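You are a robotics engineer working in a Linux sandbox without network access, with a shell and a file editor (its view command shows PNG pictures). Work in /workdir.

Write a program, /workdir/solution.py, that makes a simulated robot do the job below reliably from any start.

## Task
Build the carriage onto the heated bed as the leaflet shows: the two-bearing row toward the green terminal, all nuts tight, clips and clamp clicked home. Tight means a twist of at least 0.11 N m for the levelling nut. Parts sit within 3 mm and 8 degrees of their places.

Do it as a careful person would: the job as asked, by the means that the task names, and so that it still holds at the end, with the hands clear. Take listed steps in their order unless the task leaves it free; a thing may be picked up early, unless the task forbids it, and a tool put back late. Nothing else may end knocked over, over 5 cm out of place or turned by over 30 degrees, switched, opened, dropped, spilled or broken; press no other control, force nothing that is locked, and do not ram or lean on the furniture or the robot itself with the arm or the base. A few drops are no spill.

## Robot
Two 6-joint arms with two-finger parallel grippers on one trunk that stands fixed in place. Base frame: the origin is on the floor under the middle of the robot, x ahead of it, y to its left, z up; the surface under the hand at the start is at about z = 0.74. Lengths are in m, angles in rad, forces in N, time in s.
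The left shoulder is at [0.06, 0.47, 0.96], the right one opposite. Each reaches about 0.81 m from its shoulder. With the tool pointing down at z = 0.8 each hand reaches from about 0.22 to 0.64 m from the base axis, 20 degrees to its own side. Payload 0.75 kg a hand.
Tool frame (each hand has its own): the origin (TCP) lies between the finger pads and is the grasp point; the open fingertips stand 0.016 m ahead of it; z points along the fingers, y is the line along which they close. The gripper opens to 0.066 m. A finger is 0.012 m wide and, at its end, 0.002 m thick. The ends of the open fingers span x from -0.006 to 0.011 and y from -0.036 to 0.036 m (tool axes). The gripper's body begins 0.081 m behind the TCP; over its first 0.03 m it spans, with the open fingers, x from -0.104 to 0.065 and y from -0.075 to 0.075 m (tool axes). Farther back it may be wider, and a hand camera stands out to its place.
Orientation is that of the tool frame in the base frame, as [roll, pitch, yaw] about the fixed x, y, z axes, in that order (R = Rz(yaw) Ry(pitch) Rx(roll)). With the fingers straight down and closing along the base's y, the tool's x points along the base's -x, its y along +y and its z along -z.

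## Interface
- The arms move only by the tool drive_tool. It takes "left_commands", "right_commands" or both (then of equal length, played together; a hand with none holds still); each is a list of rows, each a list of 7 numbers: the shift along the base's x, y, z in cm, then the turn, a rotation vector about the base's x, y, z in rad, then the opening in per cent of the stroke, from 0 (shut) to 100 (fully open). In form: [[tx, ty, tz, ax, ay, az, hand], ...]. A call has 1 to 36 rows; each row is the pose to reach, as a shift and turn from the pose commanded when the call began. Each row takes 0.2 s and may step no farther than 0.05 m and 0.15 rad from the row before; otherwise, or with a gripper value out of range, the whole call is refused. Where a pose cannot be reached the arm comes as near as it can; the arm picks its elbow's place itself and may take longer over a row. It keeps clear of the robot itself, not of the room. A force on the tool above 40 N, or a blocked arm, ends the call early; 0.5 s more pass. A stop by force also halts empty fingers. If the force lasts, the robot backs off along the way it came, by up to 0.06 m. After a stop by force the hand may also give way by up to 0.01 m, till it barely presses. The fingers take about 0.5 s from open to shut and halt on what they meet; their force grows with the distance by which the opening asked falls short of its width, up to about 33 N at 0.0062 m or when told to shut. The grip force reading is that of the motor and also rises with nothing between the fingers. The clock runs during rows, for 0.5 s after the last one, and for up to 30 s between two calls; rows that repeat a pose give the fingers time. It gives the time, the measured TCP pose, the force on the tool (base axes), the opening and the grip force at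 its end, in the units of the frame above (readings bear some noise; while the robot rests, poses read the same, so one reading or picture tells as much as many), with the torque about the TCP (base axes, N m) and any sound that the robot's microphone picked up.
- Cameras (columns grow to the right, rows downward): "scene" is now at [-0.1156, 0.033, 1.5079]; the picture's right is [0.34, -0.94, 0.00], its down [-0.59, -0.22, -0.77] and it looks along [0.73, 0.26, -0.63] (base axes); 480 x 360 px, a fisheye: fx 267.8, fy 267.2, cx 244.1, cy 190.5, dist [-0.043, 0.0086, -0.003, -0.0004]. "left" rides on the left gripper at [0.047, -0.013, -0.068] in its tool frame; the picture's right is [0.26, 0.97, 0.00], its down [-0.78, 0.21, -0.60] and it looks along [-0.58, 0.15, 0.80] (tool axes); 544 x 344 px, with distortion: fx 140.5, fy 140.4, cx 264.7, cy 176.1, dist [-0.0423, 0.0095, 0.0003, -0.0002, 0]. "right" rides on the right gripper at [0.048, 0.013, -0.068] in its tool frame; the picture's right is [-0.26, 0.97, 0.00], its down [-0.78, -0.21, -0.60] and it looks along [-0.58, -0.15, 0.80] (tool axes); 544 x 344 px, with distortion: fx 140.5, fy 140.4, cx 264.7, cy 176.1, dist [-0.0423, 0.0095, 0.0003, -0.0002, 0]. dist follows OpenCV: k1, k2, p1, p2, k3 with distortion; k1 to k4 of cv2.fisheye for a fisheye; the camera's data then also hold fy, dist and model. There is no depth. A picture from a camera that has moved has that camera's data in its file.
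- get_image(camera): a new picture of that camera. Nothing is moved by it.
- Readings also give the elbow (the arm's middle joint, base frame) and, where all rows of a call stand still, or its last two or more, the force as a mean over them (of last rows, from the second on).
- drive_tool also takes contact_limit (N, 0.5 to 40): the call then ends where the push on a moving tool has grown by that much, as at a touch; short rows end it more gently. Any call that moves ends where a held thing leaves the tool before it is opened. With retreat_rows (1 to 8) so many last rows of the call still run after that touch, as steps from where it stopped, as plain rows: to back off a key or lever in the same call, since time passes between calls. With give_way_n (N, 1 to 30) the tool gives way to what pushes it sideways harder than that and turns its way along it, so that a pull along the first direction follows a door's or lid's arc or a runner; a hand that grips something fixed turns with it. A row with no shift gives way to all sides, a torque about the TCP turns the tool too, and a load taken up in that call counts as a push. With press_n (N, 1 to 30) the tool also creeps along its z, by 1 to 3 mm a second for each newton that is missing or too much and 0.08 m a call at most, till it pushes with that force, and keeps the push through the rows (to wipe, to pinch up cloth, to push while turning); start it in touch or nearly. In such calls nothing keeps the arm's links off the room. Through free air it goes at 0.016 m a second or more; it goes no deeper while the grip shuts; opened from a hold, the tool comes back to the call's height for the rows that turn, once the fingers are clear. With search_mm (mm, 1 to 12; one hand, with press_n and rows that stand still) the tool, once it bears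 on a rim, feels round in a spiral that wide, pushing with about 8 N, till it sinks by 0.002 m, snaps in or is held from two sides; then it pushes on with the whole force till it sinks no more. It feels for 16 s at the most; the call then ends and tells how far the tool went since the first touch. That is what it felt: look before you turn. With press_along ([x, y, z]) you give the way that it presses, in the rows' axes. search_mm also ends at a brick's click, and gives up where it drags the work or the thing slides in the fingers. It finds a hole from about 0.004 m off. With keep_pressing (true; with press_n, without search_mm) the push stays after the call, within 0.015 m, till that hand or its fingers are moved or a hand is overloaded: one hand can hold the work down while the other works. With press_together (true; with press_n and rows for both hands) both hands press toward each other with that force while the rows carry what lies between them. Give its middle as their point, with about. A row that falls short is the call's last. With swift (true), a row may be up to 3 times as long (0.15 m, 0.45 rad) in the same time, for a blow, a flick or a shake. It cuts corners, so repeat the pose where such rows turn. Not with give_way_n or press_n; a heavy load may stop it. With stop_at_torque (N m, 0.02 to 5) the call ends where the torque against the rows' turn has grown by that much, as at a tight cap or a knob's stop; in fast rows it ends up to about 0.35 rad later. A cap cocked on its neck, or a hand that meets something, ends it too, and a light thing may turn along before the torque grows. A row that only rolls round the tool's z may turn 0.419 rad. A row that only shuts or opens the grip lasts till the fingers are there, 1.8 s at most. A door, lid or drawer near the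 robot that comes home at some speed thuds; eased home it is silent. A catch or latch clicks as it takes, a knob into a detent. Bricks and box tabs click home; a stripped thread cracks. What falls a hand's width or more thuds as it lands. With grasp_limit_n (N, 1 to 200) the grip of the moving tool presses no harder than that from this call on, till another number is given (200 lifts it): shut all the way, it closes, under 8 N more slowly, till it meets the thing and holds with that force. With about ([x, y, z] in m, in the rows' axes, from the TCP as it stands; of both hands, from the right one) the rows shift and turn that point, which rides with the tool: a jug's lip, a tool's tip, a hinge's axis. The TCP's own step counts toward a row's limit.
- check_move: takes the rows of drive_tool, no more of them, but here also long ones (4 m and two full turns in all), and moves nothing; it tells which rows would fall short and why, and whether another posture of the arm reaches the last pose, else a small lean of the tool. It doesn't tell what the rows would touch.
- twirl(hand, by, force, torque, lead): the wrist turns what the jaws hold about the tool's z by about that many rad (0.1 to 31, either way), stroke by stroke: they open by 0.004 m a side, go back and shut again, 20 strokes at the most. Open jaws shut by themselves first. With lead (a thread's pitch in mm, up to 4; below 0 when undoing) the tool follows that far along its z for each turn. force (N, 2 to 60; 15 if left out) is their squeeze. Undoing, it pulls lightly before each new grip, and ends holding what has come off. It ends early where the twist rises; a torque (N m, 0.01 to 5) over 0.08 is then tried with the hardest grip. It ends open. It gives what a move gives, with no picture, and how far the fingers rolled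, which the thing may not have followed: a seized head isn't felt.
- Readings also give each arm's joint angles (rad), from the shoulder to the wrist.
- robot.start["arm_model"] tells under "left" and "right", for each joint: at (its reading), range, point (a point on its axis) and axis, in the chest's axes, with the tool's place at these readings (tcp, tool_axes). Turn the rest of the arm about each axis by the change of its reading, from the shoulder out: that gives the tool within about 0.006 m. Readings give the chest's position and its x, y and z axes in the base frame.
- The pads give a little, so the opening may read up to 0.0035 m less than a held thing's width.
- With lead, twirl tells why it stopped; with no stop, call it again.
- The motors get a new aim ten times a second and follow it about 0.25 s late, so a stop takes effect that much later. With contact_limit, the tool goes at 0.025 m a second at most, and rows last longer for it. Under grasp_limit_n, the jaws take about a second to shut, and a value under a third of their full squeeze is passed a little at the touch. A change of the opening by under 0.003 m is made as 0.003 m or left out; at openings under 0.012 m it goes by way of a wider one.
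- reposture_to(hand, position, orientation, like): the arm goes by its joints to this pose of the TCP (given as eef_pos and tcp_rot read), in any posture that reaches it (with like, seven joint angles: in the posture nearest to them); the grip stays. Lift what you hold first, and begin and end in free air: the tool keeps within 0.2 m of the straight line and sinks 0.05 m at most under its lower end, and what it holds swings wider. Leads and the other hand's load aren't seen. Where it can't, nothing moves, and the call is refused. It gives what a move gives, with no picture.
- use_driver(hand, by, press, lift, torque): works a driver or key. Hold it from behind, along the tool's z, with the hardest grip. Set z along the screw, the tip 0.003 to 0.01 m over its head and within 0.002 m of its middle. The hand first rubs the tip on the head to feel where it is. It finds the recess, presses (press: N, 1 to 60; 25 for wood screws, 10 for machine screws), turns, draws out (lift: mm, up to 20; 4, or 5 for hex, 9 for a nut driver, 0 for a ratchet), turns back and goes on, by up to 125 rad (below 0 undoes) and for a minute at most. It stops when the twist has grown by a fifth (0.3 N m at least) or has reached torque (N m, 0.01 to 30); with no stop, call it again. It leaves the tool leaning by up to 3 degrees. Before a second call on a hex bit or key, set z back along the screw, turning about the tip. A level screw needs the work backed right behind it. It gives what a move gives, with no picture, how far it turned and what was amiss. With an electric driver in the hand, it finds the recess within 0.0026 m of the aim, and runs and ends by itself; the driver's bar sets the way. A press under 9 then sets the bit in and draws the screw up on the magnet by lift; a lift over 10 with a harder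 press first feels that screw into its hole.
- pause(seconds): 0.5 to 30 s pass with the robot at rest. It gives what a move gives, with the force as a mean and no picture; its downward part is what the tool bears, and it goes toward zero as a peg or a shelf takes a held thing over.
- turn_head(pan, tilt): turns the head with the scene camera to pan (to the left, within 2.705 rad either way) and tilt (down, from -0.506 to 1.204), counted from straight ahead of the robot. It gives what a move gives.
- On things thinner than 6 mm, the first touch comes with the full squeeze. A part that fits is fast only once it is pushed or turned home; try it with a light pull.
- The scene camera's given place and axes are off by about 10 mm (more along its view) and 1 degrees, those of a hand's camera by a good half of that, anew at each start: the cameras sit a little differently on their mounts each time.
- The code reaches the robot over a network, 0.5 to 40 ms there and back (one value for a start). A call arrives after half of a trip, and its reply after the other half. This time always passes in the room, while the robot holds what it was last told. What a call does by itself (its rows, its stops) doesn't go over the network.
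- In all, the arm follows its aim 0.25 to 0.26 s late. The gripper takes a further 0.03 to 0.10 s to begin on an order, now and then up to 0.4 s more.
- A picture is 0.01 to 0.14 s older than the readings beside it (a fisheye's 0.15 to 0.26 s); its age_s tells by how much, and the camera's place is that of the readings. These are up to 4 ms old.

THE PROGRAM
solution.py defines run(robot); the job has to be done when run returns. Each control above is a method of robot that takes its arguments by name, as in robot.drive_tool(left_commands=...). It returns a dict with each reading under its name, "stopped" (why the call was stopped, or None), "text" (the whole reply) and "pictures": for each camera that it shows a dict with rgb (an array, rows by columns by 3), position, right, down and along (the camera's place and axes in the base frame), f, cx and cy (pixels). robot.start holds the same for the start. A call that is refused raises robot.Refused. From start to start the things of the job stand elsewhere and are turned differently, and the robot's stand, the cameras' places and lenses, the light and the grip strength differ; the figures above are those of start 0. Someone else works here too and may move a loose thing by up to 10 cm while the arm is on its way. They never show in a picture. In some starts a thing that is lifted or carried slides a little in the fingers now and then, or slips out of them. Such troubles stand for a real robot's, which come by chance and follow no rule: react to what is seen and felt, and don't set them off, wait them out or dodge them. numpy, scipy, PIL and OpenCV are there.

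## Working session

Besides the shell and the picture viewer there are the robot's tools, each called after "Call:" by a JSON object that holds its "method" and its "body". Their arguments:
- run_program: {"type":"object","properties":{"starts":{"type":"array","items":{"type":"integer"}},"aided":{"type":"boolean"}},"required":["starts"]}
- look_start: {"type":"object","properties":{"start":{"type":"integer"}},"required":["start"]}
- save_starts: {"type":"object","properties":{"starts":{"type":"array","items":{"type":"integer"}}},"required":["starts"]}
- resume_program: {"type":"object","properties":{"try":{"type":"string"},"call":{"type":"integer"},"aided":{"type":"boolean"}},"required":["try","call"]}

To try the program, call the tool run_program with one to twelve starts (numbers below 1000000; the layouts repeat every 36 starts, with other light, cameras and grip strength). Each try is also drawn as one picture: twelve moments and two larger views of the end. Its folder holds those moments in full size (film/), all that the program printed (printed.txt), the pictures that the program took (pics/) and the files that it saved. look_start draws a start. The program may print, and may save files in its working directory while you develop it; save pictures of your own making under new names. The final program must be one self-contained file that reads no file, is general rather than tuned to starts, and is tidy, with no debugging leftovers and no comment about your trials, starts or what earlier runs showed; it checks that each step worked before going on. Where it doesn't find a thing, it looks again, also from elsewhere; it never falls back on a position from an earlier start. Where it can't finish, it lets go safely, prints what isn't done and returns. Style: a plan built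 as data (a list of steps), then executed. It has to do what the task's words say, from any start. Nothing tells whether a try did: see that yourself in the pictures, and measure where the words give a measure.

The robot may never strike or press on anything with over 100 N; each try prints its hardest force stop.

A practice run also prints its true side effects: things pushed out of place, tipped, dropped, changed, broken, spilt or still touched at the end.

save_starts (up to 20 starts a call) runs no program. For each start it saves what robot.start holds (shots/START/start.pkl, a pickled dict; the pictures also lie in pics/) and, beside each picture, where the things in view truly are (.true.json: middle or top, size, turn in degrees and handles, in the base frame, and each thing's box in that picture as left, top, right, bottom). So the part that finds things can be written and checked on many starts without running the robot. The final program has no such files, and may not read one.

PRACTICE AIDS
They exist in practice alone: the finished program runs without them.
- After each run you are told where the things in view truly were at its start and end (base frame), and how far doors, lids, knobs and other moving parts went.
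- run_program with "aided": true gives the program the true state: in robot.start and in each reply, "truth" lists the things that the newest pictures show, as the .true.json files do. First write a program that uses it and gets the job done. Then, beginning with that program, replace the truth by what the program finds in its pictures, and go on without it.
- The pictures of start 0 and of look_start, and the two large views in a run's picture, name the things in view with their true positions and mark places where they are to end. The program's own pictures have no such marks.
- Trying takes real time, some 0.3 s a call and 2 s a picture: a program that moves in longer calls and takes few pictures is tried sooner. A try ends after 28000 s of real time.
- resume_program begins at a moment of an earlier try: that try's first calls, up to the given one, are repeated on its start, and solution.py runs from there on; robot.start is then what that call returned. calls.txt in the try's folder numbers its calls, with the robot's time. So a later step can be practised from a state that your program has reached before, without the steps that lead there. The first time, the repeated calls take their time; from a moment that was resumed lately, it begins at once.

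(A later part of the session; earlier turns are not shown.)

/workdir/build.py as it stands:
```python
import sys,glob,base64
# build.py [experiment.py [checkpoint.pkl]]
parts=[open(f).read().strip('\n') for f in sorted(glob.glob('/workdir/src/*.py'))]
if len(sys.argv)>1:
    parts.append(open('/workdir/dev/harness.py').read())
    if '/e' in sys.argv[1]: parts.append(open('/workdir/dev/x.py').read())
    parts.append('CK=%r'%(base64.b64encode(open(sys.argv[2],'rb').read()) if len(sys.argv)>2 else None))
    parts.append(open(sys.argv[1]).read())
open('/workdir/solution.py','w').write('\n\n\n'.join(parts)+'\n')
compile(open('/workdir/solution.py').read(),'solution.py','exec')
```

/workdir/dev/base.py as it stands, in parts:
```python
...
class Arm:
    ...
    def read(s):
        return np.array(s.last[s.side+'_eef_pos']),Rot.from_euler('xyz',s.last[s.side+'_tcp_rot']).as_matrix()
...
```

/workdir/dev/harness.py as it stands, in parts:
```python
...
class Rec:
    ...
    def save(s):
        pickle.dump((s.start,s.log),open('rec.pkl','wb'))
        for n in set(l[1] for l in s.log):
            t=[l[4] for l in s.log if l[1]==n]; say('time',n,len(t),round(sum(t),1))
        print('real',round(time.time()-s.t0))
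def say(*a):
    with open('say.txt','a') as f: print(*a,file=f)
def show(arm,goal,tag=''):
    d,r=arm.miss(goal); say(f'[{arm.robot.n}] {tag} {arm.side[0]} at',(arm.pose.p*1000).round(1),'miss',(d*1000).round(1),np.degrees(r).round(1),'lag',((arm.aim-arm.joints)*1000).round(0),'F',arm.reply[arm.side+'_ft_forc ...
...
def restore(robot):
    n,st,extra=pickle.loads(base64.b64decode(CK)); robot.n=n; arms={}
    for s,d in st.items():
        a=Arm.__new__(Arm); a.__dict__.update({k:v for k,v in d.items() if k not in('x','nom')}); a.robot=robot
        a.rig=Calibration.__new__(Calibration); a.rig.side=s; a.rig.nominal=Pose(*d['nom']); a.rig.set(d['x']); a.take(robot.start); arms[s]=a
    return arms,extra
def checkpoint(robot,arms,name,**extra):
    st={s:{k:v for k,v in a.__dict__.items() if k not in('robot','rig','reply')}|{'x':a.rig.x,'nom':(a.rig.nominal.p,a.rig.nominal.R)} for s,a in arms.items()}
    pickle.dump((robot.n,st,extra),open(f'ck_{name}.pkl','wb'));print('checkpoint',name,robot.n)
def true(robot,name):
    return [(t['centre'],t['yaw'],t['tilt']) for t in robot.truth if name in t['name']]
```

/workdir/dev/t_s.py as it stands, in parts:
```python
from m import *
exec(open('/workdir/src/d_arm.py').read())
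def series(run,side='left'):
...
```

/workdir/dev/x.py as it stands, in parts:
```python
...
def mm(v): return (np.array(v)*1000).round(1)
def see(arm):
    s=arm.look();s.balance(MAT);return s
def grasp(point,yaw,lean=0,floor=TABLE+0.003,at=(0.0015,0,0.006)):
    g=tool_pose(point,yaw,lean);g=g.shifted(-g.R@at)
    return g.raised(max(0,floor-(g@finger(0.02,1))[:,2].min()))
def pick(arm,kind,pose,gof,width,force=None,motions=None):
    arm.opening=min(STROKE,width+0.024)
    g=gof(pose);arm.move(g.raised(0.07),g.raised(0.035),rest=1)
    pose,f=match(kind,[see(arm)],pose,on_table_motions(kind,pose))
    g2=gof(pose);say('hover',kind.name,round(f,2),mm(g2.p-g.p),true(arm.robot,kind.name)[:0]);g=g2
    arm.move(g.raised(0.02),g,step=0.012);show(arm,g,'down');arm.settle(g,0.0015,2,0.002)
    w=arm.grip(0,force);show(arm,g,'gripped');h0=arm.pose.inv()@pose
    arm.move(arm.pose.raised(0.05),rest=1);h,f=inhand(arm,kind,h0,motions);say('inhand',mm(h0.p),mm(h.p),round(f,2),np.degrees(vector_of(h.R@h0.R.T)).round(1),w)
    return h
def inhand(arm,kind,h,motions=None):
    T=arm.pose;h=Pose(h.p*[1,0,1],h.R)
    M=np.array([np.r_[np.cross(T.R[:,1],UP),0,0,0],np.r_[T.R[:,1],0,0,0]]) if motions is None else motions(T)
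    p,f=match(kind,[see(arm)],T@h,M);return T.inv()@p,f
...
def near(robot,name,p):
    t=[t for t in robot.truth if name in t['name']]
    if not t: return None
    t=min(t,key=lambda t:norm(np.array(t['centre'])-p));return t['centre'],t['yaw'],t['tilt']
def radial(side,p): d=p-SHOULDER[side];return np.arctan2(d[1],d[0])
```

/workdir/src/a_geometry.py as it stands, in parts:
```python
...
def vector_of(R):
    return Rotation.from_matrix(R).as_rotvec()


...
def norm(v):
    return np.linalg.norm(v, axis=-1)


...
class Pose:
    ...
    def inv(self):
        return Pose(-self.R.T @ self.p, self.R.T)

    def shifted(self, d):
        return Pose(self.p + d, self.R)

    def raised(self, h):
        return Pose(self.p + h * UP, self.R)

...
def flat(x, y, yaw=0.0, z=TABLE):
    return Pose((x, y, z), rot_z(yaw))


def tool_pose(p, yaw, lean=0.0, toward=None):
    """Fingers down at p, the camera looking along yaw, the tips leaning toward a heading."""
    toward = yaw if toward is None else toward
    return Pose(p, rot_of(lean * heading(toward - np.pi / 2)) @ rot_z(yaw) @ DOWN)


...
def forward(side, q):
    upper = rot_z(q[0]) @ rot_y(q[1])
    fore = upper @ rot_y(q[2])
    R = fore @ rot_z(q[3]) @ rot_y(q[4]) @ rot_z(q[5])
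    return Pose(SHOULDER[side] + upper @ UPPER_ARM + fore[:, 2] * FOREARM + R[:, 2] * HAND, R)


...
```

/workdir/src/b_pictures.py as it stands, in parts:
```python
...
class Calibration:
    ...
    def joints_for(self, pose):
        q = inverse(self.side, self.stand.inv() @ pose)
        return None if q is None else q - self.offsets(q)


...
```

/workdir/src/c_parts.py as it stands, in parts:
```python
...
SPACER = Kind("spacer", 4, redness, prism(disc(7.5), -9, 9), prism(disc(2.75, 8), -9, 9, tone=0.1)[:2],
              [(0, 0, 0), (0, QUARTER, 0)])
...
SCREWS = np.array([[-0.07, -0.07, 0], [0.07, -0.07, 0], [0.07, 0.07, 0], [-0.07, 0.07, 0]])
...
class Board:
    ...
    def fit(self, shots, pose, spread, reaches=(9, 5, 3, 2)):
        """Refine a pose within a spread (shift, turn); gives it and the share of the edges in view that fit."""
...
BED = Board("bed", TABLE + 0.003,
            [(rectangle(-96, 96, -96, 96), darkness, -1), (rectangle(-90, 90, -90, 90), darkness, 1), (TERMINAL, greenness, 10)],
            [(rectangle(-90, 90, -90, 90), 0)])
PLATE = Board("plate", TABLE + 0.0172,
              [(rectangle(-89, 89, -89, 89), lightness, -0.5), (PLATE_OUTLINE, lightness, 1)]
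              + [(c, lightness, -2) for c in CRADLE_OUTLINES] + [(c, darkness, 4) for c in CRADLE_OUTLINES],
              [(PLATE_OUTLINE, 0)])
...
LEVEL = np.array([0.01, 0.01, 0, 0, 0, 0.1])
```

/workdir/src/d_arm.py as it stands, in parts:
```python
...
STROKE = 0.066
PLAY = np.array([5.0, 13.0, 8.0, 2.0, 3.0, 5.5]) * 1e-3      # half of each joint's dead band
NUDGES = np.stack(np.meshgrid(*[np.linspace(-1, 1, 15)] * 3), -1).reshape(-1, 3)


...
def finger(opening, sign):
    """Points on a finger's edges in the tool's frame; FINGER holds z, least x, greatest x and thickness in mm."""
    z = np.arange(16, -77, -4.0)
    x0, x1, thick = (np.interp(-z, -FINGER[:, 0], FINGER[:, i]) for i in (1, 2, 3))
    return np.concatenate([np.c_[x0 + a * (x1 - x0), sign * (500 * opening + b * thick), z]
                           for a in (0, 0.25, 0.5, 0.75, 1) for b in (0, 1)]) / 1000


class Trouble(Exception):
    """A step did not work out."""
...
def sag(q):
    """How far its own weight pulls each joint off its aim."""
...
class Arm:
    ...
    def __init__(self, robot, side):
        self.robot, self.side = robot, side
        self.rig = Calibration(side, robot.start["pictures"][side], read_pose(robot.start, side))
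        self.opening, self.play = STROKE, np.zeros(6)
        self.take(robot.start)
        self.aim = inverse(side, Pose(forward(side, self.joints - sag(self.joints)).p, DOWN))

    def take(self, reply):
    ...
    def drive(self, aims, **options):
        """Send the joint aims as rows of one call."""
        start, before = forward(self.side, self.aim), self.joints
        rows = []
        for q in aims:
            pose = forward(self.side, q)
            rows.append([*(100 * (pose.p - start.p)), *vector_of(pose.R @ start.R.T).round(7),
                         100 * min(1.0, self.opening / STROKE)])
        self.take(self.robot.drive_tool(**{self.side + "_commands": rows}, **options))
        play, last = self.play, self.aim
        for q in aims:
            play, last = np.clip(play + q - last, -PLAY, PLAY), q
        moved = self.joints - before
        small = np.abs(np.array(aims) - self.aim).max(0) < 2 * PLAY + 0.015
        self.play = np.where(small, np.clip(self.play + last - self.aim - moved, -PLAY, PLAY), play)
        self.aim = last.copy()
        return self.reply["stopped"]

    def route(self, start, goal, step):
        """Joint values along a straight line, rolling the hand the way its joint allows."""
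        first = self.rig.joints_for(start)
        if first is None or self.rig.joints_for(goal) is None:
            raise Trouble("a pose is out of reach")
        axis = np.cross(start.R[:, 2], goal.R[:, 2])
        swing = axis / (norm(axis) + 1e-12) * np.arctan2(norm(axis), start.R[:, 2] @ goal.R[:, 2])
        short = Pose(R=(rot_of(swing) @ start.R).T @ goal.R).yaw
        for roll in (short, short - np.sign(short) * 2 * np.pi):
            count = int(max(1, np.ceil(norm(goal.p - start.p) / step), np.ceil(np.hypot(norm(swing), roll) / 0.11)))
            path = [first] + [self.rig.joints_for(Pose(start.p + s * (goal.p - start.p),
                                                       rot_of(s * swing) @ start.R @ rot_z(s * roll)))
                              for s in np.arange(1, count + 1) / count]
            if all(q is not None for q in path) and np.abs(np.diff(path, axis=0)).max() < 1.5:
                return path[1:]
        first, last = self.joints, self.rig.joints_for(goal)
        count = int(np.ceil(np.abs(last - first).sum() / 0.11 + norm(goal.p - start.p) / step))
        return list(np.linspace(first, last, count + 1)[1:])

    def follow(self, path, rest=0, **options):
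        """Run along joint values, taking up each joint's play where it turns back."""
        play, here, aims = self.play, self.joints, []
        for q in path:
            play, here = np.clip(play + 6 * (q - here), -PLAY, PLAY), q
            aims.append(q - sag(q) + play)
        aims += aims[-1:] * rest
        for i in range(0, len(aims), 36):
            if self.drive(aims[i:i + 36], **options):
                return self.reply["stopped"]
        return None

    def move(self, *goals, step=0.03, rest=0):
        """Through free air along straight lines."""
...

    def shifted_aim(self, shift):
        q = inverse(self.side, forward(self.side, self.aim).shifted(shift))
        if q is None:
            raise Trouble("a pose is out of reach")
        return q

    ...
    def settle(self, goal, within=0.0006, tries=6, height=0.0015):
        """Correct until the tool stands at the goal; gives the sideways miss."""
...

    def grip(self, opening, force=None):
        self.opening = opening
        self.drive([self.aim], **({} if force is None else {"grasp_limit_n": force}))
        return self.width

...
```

```bash
cd /workdir && python3 - <<'EOF'
p='/workdir/src/d_arm.py';s=open(p).read()
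s=s.replace("PLAY = np.array([5.0, 13.0, 8.0, 2.0, 3.0, 5.5])","PLAY = np.array([3.5, 12.0, 8.0, 2.0, 3.0, 5.5])")
s=s.replace("NUDGES = np.stack(np.meshgrid(*[np.linspace(-1, 1, 15)] * 3), -1).reshape(-1, 3)\n","")
a=s.index("        start, before = forward");b=s.index("    def route")
s=s[:a]+'''        start, rows = forward(self.side, self.aim), []
        for q in aims:
            pose = forward(self.side, q)
            rows.append([*(100 * (pose.p - start.p)), *vector_of(pose.R @ start.R.T).round(7),
                         100 * min(1.0, self.opening / STROKE)])
        self.take(self.robot.drive_tool(**{self.side + "_commands": rows}, **options))
        self.aim = aims[-1].copy()
        if "is now the measured one" in self.reply["text"]:
            self.aim, self.play = self.joints.copy(), np.clip(sag(self.joints), -PLAY, PLAY)
        return self.reply["stopped"]

'''+s[b:]
s=s.replace('''        play, here, aims = self.play, self.joints, []
        for q in path:
            play, here = np.clip(play + 6 * (q - here), -PLAY, PLAY), q
            aims.append(q - sag(q) + play)''','''        here, aims = self.aim + sag(self.aim) - self.play, []
        for q in path:
            self.play, here = np.clip(self.play + 6 * (q - here), -PLAY, PLAY), q
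            aims.append(q - sag(q) + self.play)''')
a=s.index("    def shifted_aim");b=s.index("    def grip")
s=s[:a]+'''    def dip(self, goal, run_up=0.008):
        """Come down on the goal, each joint from the same side every time; gives how far the tool is short of it."""
        heights = np.r_[run_up + 0.006, np.linspace(run_up, 0, int(np.ceil(run_up / 0.006)) + 1)]
        path = [self.rig.joints_for(goal.shifted(self.bias).raised(h)) for h in heights]
        if any(q is None for q in path):
            raise Trouble("a pose is out of reach")
        path[0] = path[0] - [0.008, 0, 0.01 * np.sign(path[-1][2] - path[-2][2]), 0.006, 0, 0.01]
        self.follow(self.route(self.pose, self.rig.tool(path[0]), 0.03) + path)
        return goal.p - self.pose.p

    def rehearse(self, goal, times=1):
        """Dip in free air to learn the bias that the next dips have to make up for."""
        self.bias = np.zeros(3)
        for i in range(times):
            self.bias = self.bias + self.dip(goal) / (i + 1)

'''+s[b:]
s=s.replace("self.opening, self.play = STROKE, np.zeros(6)","self.opening, self.play, self.bias = STROKE, np.zeros(6), np.zeros(3)")
open(p,'w').write(s)
p='/workdir/dev/x.py';s=open(p).read()
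s=s.replace("arm.move(g.raised(0.07),g.raised(0.035),rest=1)","arm.move(g.raised(0.07));arm.rehearse(g.raised(0.035))")
s=s.replace("arm.move(g.raised(0.02),g,step=0.012);show(arm,g,'down');arm.settle(g,0.0015,2,0.002)","arm.dip(g,0.024);show(arm,g,'down')")
s+='''
def insert(arm,tool,contact,offs=((0,0),(1.5,0),(-1.5,0),(0,1.5),(0,-1.5),(2,2),(-2,-2),(2,-2),(-2,2)),past=0.006):
    """tool(z): pose with the part z above its seat"""
    for o in offs:
        g=tool(contact-past).shifted(np.r_[o,0]/1000);m=arm.dip(g,past+0.004);show(arm,g,f'tap {o}')
        if m[2]>-0.0025: return g
def lower(arm,g,dz,step=0.005):
    g=g.raised(-dz);arm.follow(arm.route(arm.rig.tool(arm.aim+sag(arm.aim)-arm.play),g.shifted(arm.bias),step));show(arm,g,'lower');return g
'''
open(p,'w').write(s)
EOF
cat > dev/e10.py <<'EOF'
def run(robot):
    global MAT
    robot=Rec(robot)
    try:
        arms,extra=restore(robot);MAT=flat(*extra['mat']);L,R=arms['left'],arms['right']
        bed=flat(0.4903,0.0352,np.radians(-94),BED.top);sc=bed@SCREWS;say(sc)
        jobs=[(L,(0.337,0.082),(0.43,0.11),0,0,0),(L,(0.314,0.139),(0.57,0.10),0.35,0.003,1),(L,(0.384,0.313),(0.56,-0.04),0.75,0,0),(L,(0.297,0.311),(0.42,-0.03),0.3,-0.002,2)]
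        for arm,p,t,lean,off,mode in jobs:
            i=np.argmin(norm(sc[:,:2]-t));P=flat(*p,0,0)@SPACER.rests[0]
            h=pick(arm,SPACER,P,lambda P:grasp(P.p,radial(arm.side,P.p),lean),0.015)
            def tool(z):
                g=tool_pose((0,0,0),radial(arm.side,sc[i]),lean);return g.shifted(bed@SCREWS[i]+[off,0,z+0.009]-g@h.p)
            arm.move(arm.pose.raised(0.03),tool(0.07));arm.rehearse(tool(0.043),2);say('bias',mm(arm.bias))
            s=see(arm);b,f=BED.fit([s],bed,LEVEL*0.3,(3,2));say('bed',mm(b@SCREWS[i]-bed@SCREWS[i]),round(f,2),mm(np.sqrt(np.diag(BED.cov))))
            if f>0.5: bed=b
            g=insert(arm,tool,0.037)
            lower(arm,g,0.031)
            h2,f=inhand(arm,SPACER,h);say('truth',near(robot,'spacer',sc[i]),true(robot,'bed'),mm(arm.pose@h.p),mm(h2.p-h.p),f)
            arm.grip(0.03);arm.move(arm.pose.raised(0.07))
        checkpoint(robot,arms,'sp',mat=extra['mat'])
        P=flat(0.5573,0.2433,np.radians(-98.6),PLATE.top);L.opening=0.016
        yaw=P.yaw;say(radial('left',P.p),yaw)
        g=tool_pose(P.p,yaw,0.25);g=g.shifted(-g.R@[0.003,0,0.016]);g=g.raised(P.p[2]+0.001-(g@finger(0.004,1))[:,2].min())
        L.move(g.raised(0.08));L.rehearse(g.raised(0.022),2);s=see(L);P2,f=PLATE.fit([s],P,LEVEL*0.3,(4,2));say('plate',mm(P2.p-P.p),f,mm(np.sqrt(np.diag(PLATE.cov))))
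        g=g.shifted(P2.p-P.p);P=P2
        L.dip(g,0.014);show(L,g,'down');see(L);L.grip(0);show(L,g,'grip');h=L.pose.inv()@P
        for k in range(2):
            L.move(L.pose.raised(0.025),step=0.01,rest=1);show(L,g,'lift');s=see(L)
            P2,f=PLATE.fit([s],L.pose@h,[0.003,0.003,0.002,0.05,0.05,0.05],(9,5,3,2));say('held',mm((L.pose.inv()@P2).p-h.p),np.degrees(vector_of(P2.R@P.R.T)).round(2),f,mm(np.sqrt(np.diag(PLATE.cov))),true(robot,'plate'))
        h=L.pose.inv()@P2
        checkpoint(robot,arms,'held',mat=extra['mat'],h=(h.p,h.R))
    finally: robot.save()
EOF
python3 build.py dev/e10.py runs/014_start7/ck_cal.pkl
```

```text
(no output)
```

Call:
{"method": "resume_program", "body": {"try": "014_start7", "call": 58, "aided": true}}

```text
start 7: the program crashed; ended at 138 s after 36 calls; force stops 0; side effects: hb spacer1 is still touched; hb spacer1 does not stay where it was left; picture: runs/017_start7/film.png
truly, at the start (base frame, m): heated bed middle [0.495, 0.035, 0.76], turned -94.0 degrees; carriage plate middle [0.561, 0.244, 0.762], turned -98.0 degrees; silicone spacer middle [0.388, 0.313, 0.749], turned -128.0 degrees; silicone spacer middle [0.318, 0.138, 0.749], turned 21.0 degrees; silicone spacer middle [0.301, 0.31, 0.749], turned 38.0 degrees; silicone spacer middle [0.341, 0.082, 0.749], turned -81.0 degrees; linear bearing middle [0.386, -0.221, 0.752], turned 174.0 degrees; linear bearing middle [0.426, -0.225, 0.752], turned 174.0 degrees; linear bearing middle [0.466, -0.229, 0.752], turned 174.0 degrees; levelling nut middle [0.34, 0.013, 0.748], turned -51.0 degrees; levelling nut middle [0.725, -0.262, 0.748], turned -75.0 degrees; levelling nut middle [0.624, -0.155, 0.748], turned -1.0 degrees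; levelling nut middle [0.53, -0.191, 0.748], turned -147.0 degrees; bearing clip middle [0.406, 0.269, 0.747], turned -79.0 degrees; bearing clip middle [0.378, -0.103, 0.747], turned -34.0 degrees; bearing clip middle [0.323, -0.066, 0.747], turned -104.0 degrees
truly, at the end (base frame, m): heated bed middle [0.495, 0.035, 0.76], turned -94.0 degrees; carriage plate middle [0.561, 0.244, 0.762], turned -98.0 degrees; silicone spacer middle [0.571, 0.1, 0.788], turned 37.0 degrees; silicone spacer middle [0.43, 0.11, 0.753], turned -73.0 degrees; linear bearing middle [0.386, -0.221, 0.752], turned 174.0 degrees; linear bearing middle [0.426, -0.225, 0.752], turned 174.0 degrees; linear bearing middle [0.466, -0.229, 0.752], turned 174.0 degrees; levelling nut middle [0.34, 0.013, 0.748], turned -51.0 degrees; levelling nut middle [0.725, -0.262, 0.748], turned -75.0 degrees; levelling nut middle [0.624, -0.155, 0.748], turned -1.0 degrees; levelling nut middle [0.53, -0.191, 0.748], turned -147.0 degrees; bearing clip middle [0.378, -0.103, 0.747], turned -34.0 degrees; bearing clip middle [0.323, -0.066, 0.747], turned -104.0 degrees; belt clamp middle [0.358, 0.211, 0.746], turned 63.0 degrees; green terminal block middle [0.355, -0.385, 0.75], turned -82.0 degrees; leaflet middle [0.794, 0.007, 0.873], turned -96.0 degrees
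real 82
Traceback (most recent call last):
  File "solution.py", line 969, in run
    lower(arm,g,0.031)
    ~~~~~^^^^^^^^^^^^^
  File "solution.py", line 946, in lower
    g=g.raised(-dz);arm.follow(arm.route(arm.rig.tool(arm.aim+sag(arm.aim)-arm.play),g.shifted(arm.bias),step));show(arm,g,'lower');return g
      ^^^^^^^^
AttributeError: 'NoneType' object has no attribute 'raised'
```

```bash
cd /workdir && cut -c1-210 runs/017*/say.txt
```

```text
[[ 0.4254  0.1099  0.743 ]
 [ 0.4156 -0.0297  0.743 ]
 [ 0.5552 -0.0395  0.743 ]
 [ 0.565   0.1001  0.743 ]]
hover spacer 0.98 [-0.4  0.6  0. ] []
[62] down l at [337.9  81.4 759.3] miss [-0.4  0.  -0.3] [0.2 0.1 0.3] lag [  2. -12.  -1.   2.   3.  -2.] F [1.0, -1.4, 3.1] w 0.039  
[63] gripped l at [338.1  81.4 758.9] miss [-0.6 -0.1  0.1] [0.2 0.1 0.4] lag [  2. -13.  -0.   2.   4.  -4.] F [1.5, -1.3, 2.6] w 0.014  
inhand [ 1.9 -0.6  9.9] [ 2.6 -0.4  9.9] 0.98 [-0. -0.  0.] 0.014
bias [-0.6  0.7 -0.5]
bed [-0.3 -0.3  0. ] 0.9 [0.4 0.5 0.  0.  0.  6.4]
[70] tap (0, 0) l at [426.7 108.2 793.4] miss [ 0.4 -0.2 -0.5] [0.1 0.1 0.3] lag [  4. -12.   0.   3.  -1.  -0.] F [1.0, -1.1, 2.9] w 0.014  
[71] lower l at [426.5 108.7 762.9] miss [ 0.6 -0.7 -1. ] [-0.1 -0.1  0.3] lag [  3. -13.   2.   3.  -7.  -1.] F [-3.0, 1.6, 5.4] w 0.014  
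truth ([0.429, 0.11, 0.753], -73.0, 0) [([0.495, 0.035, 0.76], -94.0, 0)] [424.4 110.3 753.1] [ 1.2 -0.1  0. ] 0.9847728981721817
hover spacer 0.97 [-0.4  0.1  0. ] []
[78] down l at [313.1 140.1 761.5] miss [ 0.1 -0.5 -0.4] [-0.5 -0.1  0.1] lag [  3. -13.  -9.  -6.  -7.  -1.] F [-2.7, 4.8, 3.2] w 0.039  
[79] gripped l at [314.1 138.3 761.9] miss [-0.9  1.4 -0.8] [0.2 0.1 0.1] lag [  2. -14.  -8.  10.   5. -17.] F [-3.6, 2.2, 3.9] w 0.014  
inhand [ 5.4  0.1 11.8] [ 3.6  0.1 12.4] 0.98 [-0. -0.  0.] 0.014
bias [-0.7  0.7 -1.9]
bed [ 0.6 -0.4  0. ] 0.75 [0.1 0.1 0.  0.  0.  2.6]
[86] tap (0, 0) l at [567.6  99.6 801.6] miss [-0.1  0.8 -5.6] [0.5 0.5 0.5] lag [ 3. -2. -6.  7. -1. -6.] F [-0.9, 0.8, 12.0] w 0.014  
[87] tap (1.5, 0) l at [569.3  98.9 801.8] miss [-0.2  1.5 -5.8] [0.5 0.5 0.5] lag [ 4. -4. -1.  7. -3. -4.] F [-2.7, 0.7, 9.6] w 0.014  
[88] tap (-1.5, 0) l at [566.1  99.6 800.6] miss [-0.1  0.8 -4.7] [0.4 0.2 0.5] lag [  3.  -8.   3.  10. -10.  -8.] F [-0.9, -0.2, 9.7] w 0.014  
[89] tap (0, 1.5) l at [568.5 100.2 802. ] miss [-1.   1.7 -6. ] [0.3 0.5 0.5] lag [  4.  -8.   9.   5. -11.  -5.] F [-2.3, 0.6, 8.4] w 0.014  
[90] tap (0, -1.5) l at [568.4  98.4 801.9] miss [-0.9  0.5 -6. ] [0.3 0.3 0.5] lag [  2.  -7.   5.   8. -11.  -7.] F [-4.9, 4.0, 9.2] w 0.014  
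[91] tap (2, 2) l at [570.7 100.8 801.8] miss [-1.1  1.6 -5.8] [0.4 0.8 0.2] lag [ 5. -6.  1.  1. -1.  3.] F [-0.8, 0.5, 8.0] w 0.014  
[92] tap (-2, -2) l at [565.8  96.7 801.7] miss [-0.3  1.7 -5.8] [0.3 0.2 0.7] lag [  4.  -9.  10.   9. -15. -10.] F [-5.0, 1.3, 8.9] w 0.014  
[93] tap (2, -2) l at [570.8  97.2 801.9] miss [-1.2  1.2 -5.9] [0.4 0.5 0.1] lag [ 4. -8.  6.  5. -8.  2.] F [0.5, -1.1, 8.8] w 0.014  
[94] tap (-2, 2) l at [565.8 100.8 800.3] miss [-0.3  1.6 -4.3] [0.3 0.6 0.6] lag [ 5. -7. -1.  4. -1. -4.] F [-0.6, -0.1, 6.8] w 0.014  
time get_image 7 9.2
time drive_tool 29 72.5
```

```bash
cd /workdir && ls -la . src dev runs && cat build.py && cat src/a_geometry.py
```

```text
.:
total 92
drwxr-xr-x  8 agent agent  4096 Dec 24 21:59 .
drwxr-xr-x 22 root  root   4096 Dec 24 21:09 ..
-rw-r--r--  1 agent agent   582 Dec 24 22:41 build.py
drwxr-xr-x  2 agent agent  4096 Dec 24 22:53 dev
-rw-r--r--  1 agent agent  1520 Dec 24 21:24 lay.py
drwxr-xr-x  2 agent agent  4096 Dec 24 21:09 pics
drwxr-xr-x 25 agent agent  4096 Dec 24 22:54 runs
drwxr-xr-x 38 agent agent  4096 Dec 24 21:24 shots
-rw-r--r--  1 agent agent 48897 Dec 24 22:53 solution.py
drwxr-xr-x  2 agent agent  4096 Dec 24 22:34 src
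drwxr-xr-x  3 agent agent  4096 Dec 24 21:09 start0
-rw-r--r--  1 agent agent   440 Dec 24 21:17 tl.py

dev:
total 204
drwxr-xr-x 2 agent agent  4096 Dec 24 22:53 .
drwxr-xr-x 8 agent agent  4096 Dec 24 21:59 ..
-rw-r--r-- 1 agent agent  2878 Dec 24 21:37 ba005.pkl
-rw-r--r-- 1 agent agent  3636 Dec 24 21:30 base.py
-rw-r--r-- 1 agent agent   452 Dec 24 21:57 cache.py
-rw-r--r-- 1 agent agent   975 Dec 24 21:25 cam.py
-rw-r--r-- 1 agent agent  1330 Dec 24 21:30 e1.py
-rw-r--r-- 1 agent agent  2328 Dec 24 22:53 e10.py
-rw-r--r-- 1 agent agent   961 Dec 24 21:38 e2.py
-rw-r--r-- 1 agent agent   655 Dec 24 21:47 e3.py
-rw-r--r-- 1 agent agent  1942 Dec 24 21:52 e4.py
-rw-r--r-- 1 agent agent   875 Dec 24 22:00 e5.py
-rw-r--r-- 1 agent agent   931 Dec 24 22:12 e6.py
-rw-r--r-- 1 agent agent  2086 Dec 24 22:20 e7.py
-rw-r--r-- 1 agent agent  1964 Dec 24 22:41 e8.py
-rw-r--r-- 1 agent agent  1236 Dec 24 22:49 e9.py
-rw-r--r-- 1 agent agent   320 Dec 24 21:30 fake.py
-rw-r--r-- 1 agent agent  4507 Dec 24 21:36 gridba.py
-rw-r--r-- 1 agent agent  2064 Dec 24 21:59 harness.py
-rw-r--r-- 1 agent agent  2489 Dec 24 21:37 kfit.py
-rw-r--r-- 1 agent agent  1579 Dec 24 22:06 lay2.py
-rw-r--r-- 1 agent agent  3924 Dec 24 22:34 m.py
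-rw-r--r-- 1 agent agent   848 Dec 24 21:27 mont.py
-rw-r--r-- 1 agent agent   873 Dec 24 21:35 ortho.py
-rw-r--r-- 1 agent agent 33404 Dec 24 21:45 poses.pkl
-rw-r--r-- 1 agent agent  1114 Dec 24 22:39 t_b.py
-rw-r--r-- 1 agent agent  1136 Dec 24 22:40 t_b2.py
-rw-r--r-- 1 agent agent   591 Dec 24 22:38 t_c.py
-rw-r--r-- 1 agent agent  1546 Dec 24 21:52 t_cal.py
-rw-r--r-- 1 agent agent   808 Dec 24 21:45 t_k2.py
-rw-r--r-- 1 agent agent  2310 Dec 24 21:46 t_k3.py
-rw-r--r-- 1 agent agent   690 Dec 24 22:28 t_m.py
-rw-r--r-- 1 agent agent  1004 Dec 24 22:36 t_p.py
-rw-r--r-- 1 agent agent  1934 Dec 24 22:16 t_q.py
-rw-r--r-- 1 agent agent  1236 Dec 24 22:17 t_q2.py
-rw-r--r-- 1 agent agent  1151 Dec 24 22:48 t_q3.py
-rw-r--r-- 1 agent agent   466 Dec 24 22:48 t_q4.py
-rw-r--r-- 1 agent agent  1409 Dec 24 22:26 t_s.py
-rw-r--r-- 1 agent agent   866 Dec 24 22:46 t_s2.py
-rw-r--r-- 1 agent agent   510 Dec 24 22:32 t_v.py
-rw-r--r-- 1 agent agent  2485 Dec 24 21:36 vis.py
-rw-r--r-- 1 agent agent  2139 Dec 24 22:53 x.py

runs:
total 100
drwxr-xr-x 25 agent agent 4096 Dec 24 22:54 .
drwxr-xr-x  8 agent agent 4096 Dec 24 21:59 ..
drwxr-xr-x  3 agent agent 4096 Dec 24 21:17 002_start1
drwxr-xr-x  4 agent agent 4096 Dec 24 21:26 004_start0
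drwxr-xr-x  4 agent agent 4096 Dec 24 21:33 005_start0
drwxr-xr-x  4 agent agent 4096 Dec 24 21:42 006_start11
drwxr-xr-x  4 agent agent 4096 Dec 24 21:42 006_start7
drwxr-xr-x  4 agent agent 4096 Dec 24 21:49 007_start7
drwxr-xr-x  4 agent agent 4096 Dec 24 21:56 008_start7
drwxr-xr-x  4 agent agent 4096 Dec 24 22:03 009_start7
drwxr-xr-x  4 agent agent 4096 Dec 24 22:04 010_start7
drwxr-xr-x  4 agent agent 4096 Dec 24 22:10 011_start0
drwxr-xr-x  4 agent agent 4096 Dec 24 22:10 011_start7
drwxr-xr-x  3 agent agent 4096 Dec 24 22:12 012_start0
drwxr-xr-x  3 agent agent 4096 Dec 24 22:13 013_start7
drwxr-xr-x  4 agent agent 4096 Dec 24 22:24 014_start0
drwxr-xr-x  4 agent agent 4096 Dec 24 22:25 014_start1
drwxr-xr-x  4 agent agent 4096 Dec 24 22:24 014_start10
drwxr-xr-x  4 agent agent 4096 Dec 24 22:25 014_start13
drwxr-xr-x  4 agent agent 4096 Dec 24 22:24 014_start20
drwxr-xr-x  4 agent agent 4096 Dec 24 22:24 014_start7
drwxr-xr-x  4 agent agent 4096 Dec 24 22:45 015_start7
drwxr-xr-x  4 agent agent 4096 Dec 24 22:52 016_start0
drwxr-xr-x  4 agent agent 4096 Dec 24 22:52 016_start7
drwxr-xr-x  4 agent agent 4096 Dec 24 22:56 017_start7

src:
total 56
drwxr-xr-x 2 agent agent  4096 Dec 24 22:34 .
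drwxr-xr-x 8 agent agent  4096 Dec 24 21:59 ..
-rw-r--r-- 1 agent agent  3894 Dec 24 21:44 a_geometry.py
-rw-r--r-- 1 agent agent 12856 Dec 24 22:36 b_pictures.py
-rw-r--r-- 1 agent agent 16404 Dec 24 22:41 c_parts.py
-rw-r--r-- 1 agent agent  7200 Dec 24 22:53 d_arm.py
import sys,glob,base64
# build.py [experiment.py [checkpoint.pkl]]
parts=[open(f).read().strip('\n') for f in sorted(glob.glob('/workdir/src/*.py'))]
if len(sys.argv)>1:
    parts.append(open('/workdir/dev/harness.py').read())
    if '/e' in sys.argv[1]: parts.append(open('/workdir/dev/x.py').read())
    parts.append('CK=%r'%(base64.b64encode(open(sys.argv[2],'rb').read()) if len(sys.argv)>2 else None))
    parts.append(open(sys.argv[1]).read())
open('/workdir/solution.py','w').write('\n\n\n'.join(parts)+'\n')
compile(open('/workdir/solution.py').read(),'solution.py','exec')
import cv2
import numpy as np
from scipy.ndimage import gaussian_filter1d
from scipy.optimize import least_squares
from scipy.spatial.transform import Rotation

# ---------------------------------------------------------------- geometry

TABLE = 0.74
UP = np.array([0.0, 0.0, 1.0])
DOWN = np.diag([-1.0, 1.0, -1.0])          # tool axes with the fingers straight down


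def rot_z(a):
    c, s = np.cos(a), np.sin(a)
    return np.array([[c, -s, 0], [s, c, 0], [0, 0, 1.0]])


def rot_y(a):
    c, s = np.cos(a), np.sin(a)
    return np.array([[c, 0, s], [0, 1.0, 0], [-s, 0, c]])


def rot_of(vector):
    return cv2.Rodrigues(np.asarray(vector, float))[0]


def vector_of(R):
    return Rotation.from_matrix(R).as_rotvec()


def wrap(a, period=2 * np.pi):
    return (a + period / 2) % period - period / 2


def norm(v):
    return np.linalg.norm(v, axis=-1)


def heading(a):
    return np.array([np.cos(a), np.sin(a), 0.0])


class Pose:
    """A place p and axes R (as columns); `a @ b` chains poses or maps points."""

    def __init__(self, p=(0, 0, 0), R=None):
        self.p = np.array(p, float)
        self.R = np.eye(3) if R is None else np.array(R, float)

    def __matmul__(self, other):
        if isinstance(other, Pose):
            return Pose(self.p + self.R @ other.p, self.R @ other.R)
        return np.asarray(other, float) @ self.R.T + self.p

    def inv(self):
        return Pose(-self.R.T @ self.p, self.R.T)

    def shifted(self, d):
        return Pose(self.p + d, self.R)

    def raised(self, h):
        return Pose(self.p + h * UP, self.R)

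    def turned(self, vector, about=None):
        Q = rot_of(vector)
        about = self.p if about is None else np.asarray(about, float)
        return Pose(about + Q @ (self.p - about), Q @ self.R)

    def toward(self, other, share):
        turn = rot_of(share * vector_of(other.R @ self.R.T))
        return Pose(self.p + share * (other.p - self.p), turn @ self.R)

    @property
    def yaw(self):
        return np.arctan2(self.R[1, 0], self.R[0, 0])


def flat(x, y, yaw=0.0, z=TABLE):
    return Pose((x, y, z), rot_z(yaw))


def tool_pose(p, yaw, lean=0.0, toward=None):
    """Fingers down at p, the camera looking along yaw, the tips leaning toward a heading."""
    toward = yaw if toward is None else toward
    return Pose(p, rot_of(lean * heading(toward - np.pi / 2)) @ rot_z(yaw) @ DOWN)


# ---------------------------------------------------------------- arm kinematics

SHOULDER = {"left": np.array([0.06, 0.47, 0.96]), "right": np.array([0.06, -0.47, 0.96])}
UPPER_ARM, FOREARM, HAND = np.array([0.0595, 0.0, 0.3]), 0.3, 0.1998
JOINT_LOW = np.array([-3.05, -1.81, 0.40, -3.05, -1.83, -3.05])
JOINT_HIGH = np.array([3.05, 1.22, 3.10, 3.05, 2.19, 3.05])


def forward(side, q):
    upper = rot_z(q[0]) @ rot_y(q[1])
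    fore = upper @ rot_y(q[2])
    R = fore @ rot_z(q[3]) @ rot_y(q[4]) @ rot_z(q[5])
    return Pose(SHOULDER[side] + upper @ UPPER_ARM + fore[:, 2] * FOREARM + R[:, 2] * HAND, R)


def inverse(side, pose):
    """Joint angles (elbow up, wrist bent down) for a tool pose, or None."""
    w = pose.p - pose.R[:, 2] * HAND - SHOULDER[side]
    upper, crank = norm(UPPER_ARM), np.arctan2(UPPER_ARM[0], UPPER_ARM[2])
    c = (w @ w - upper ** 2 - FOREARM ** 2) / (2 * upper * FOREARM)
    if abs(c) > 1:
        return None
    bend = np.arccos(c)
    waist = np.arctan2(w[1], w[0])
    lift = (np.arctan2(norm(w[:2]), w[2]) - crank
            - np.arctan2(FOREARM * np.sin(bend), upper + FOREARM * c))
    M = (rot_z(waist) @ rot_y(lift + bend + crank)).T @ pose.R
    return np.array([waist, lift, bend + crank, np.arctan2(M[1, 2], M[0, 2]),
                     np.arccos(np.clip(M[2, 2], -1, 1)), np.arctan2(M[2, 1], -M[2, 0])])


def read_pose(reply, side):
    R = Rotation.from_euler("xyz", reply[side + "_tcp_rot"]).as_matrix()
    return Pose(reply[side + "_eef_pos"], R)
```

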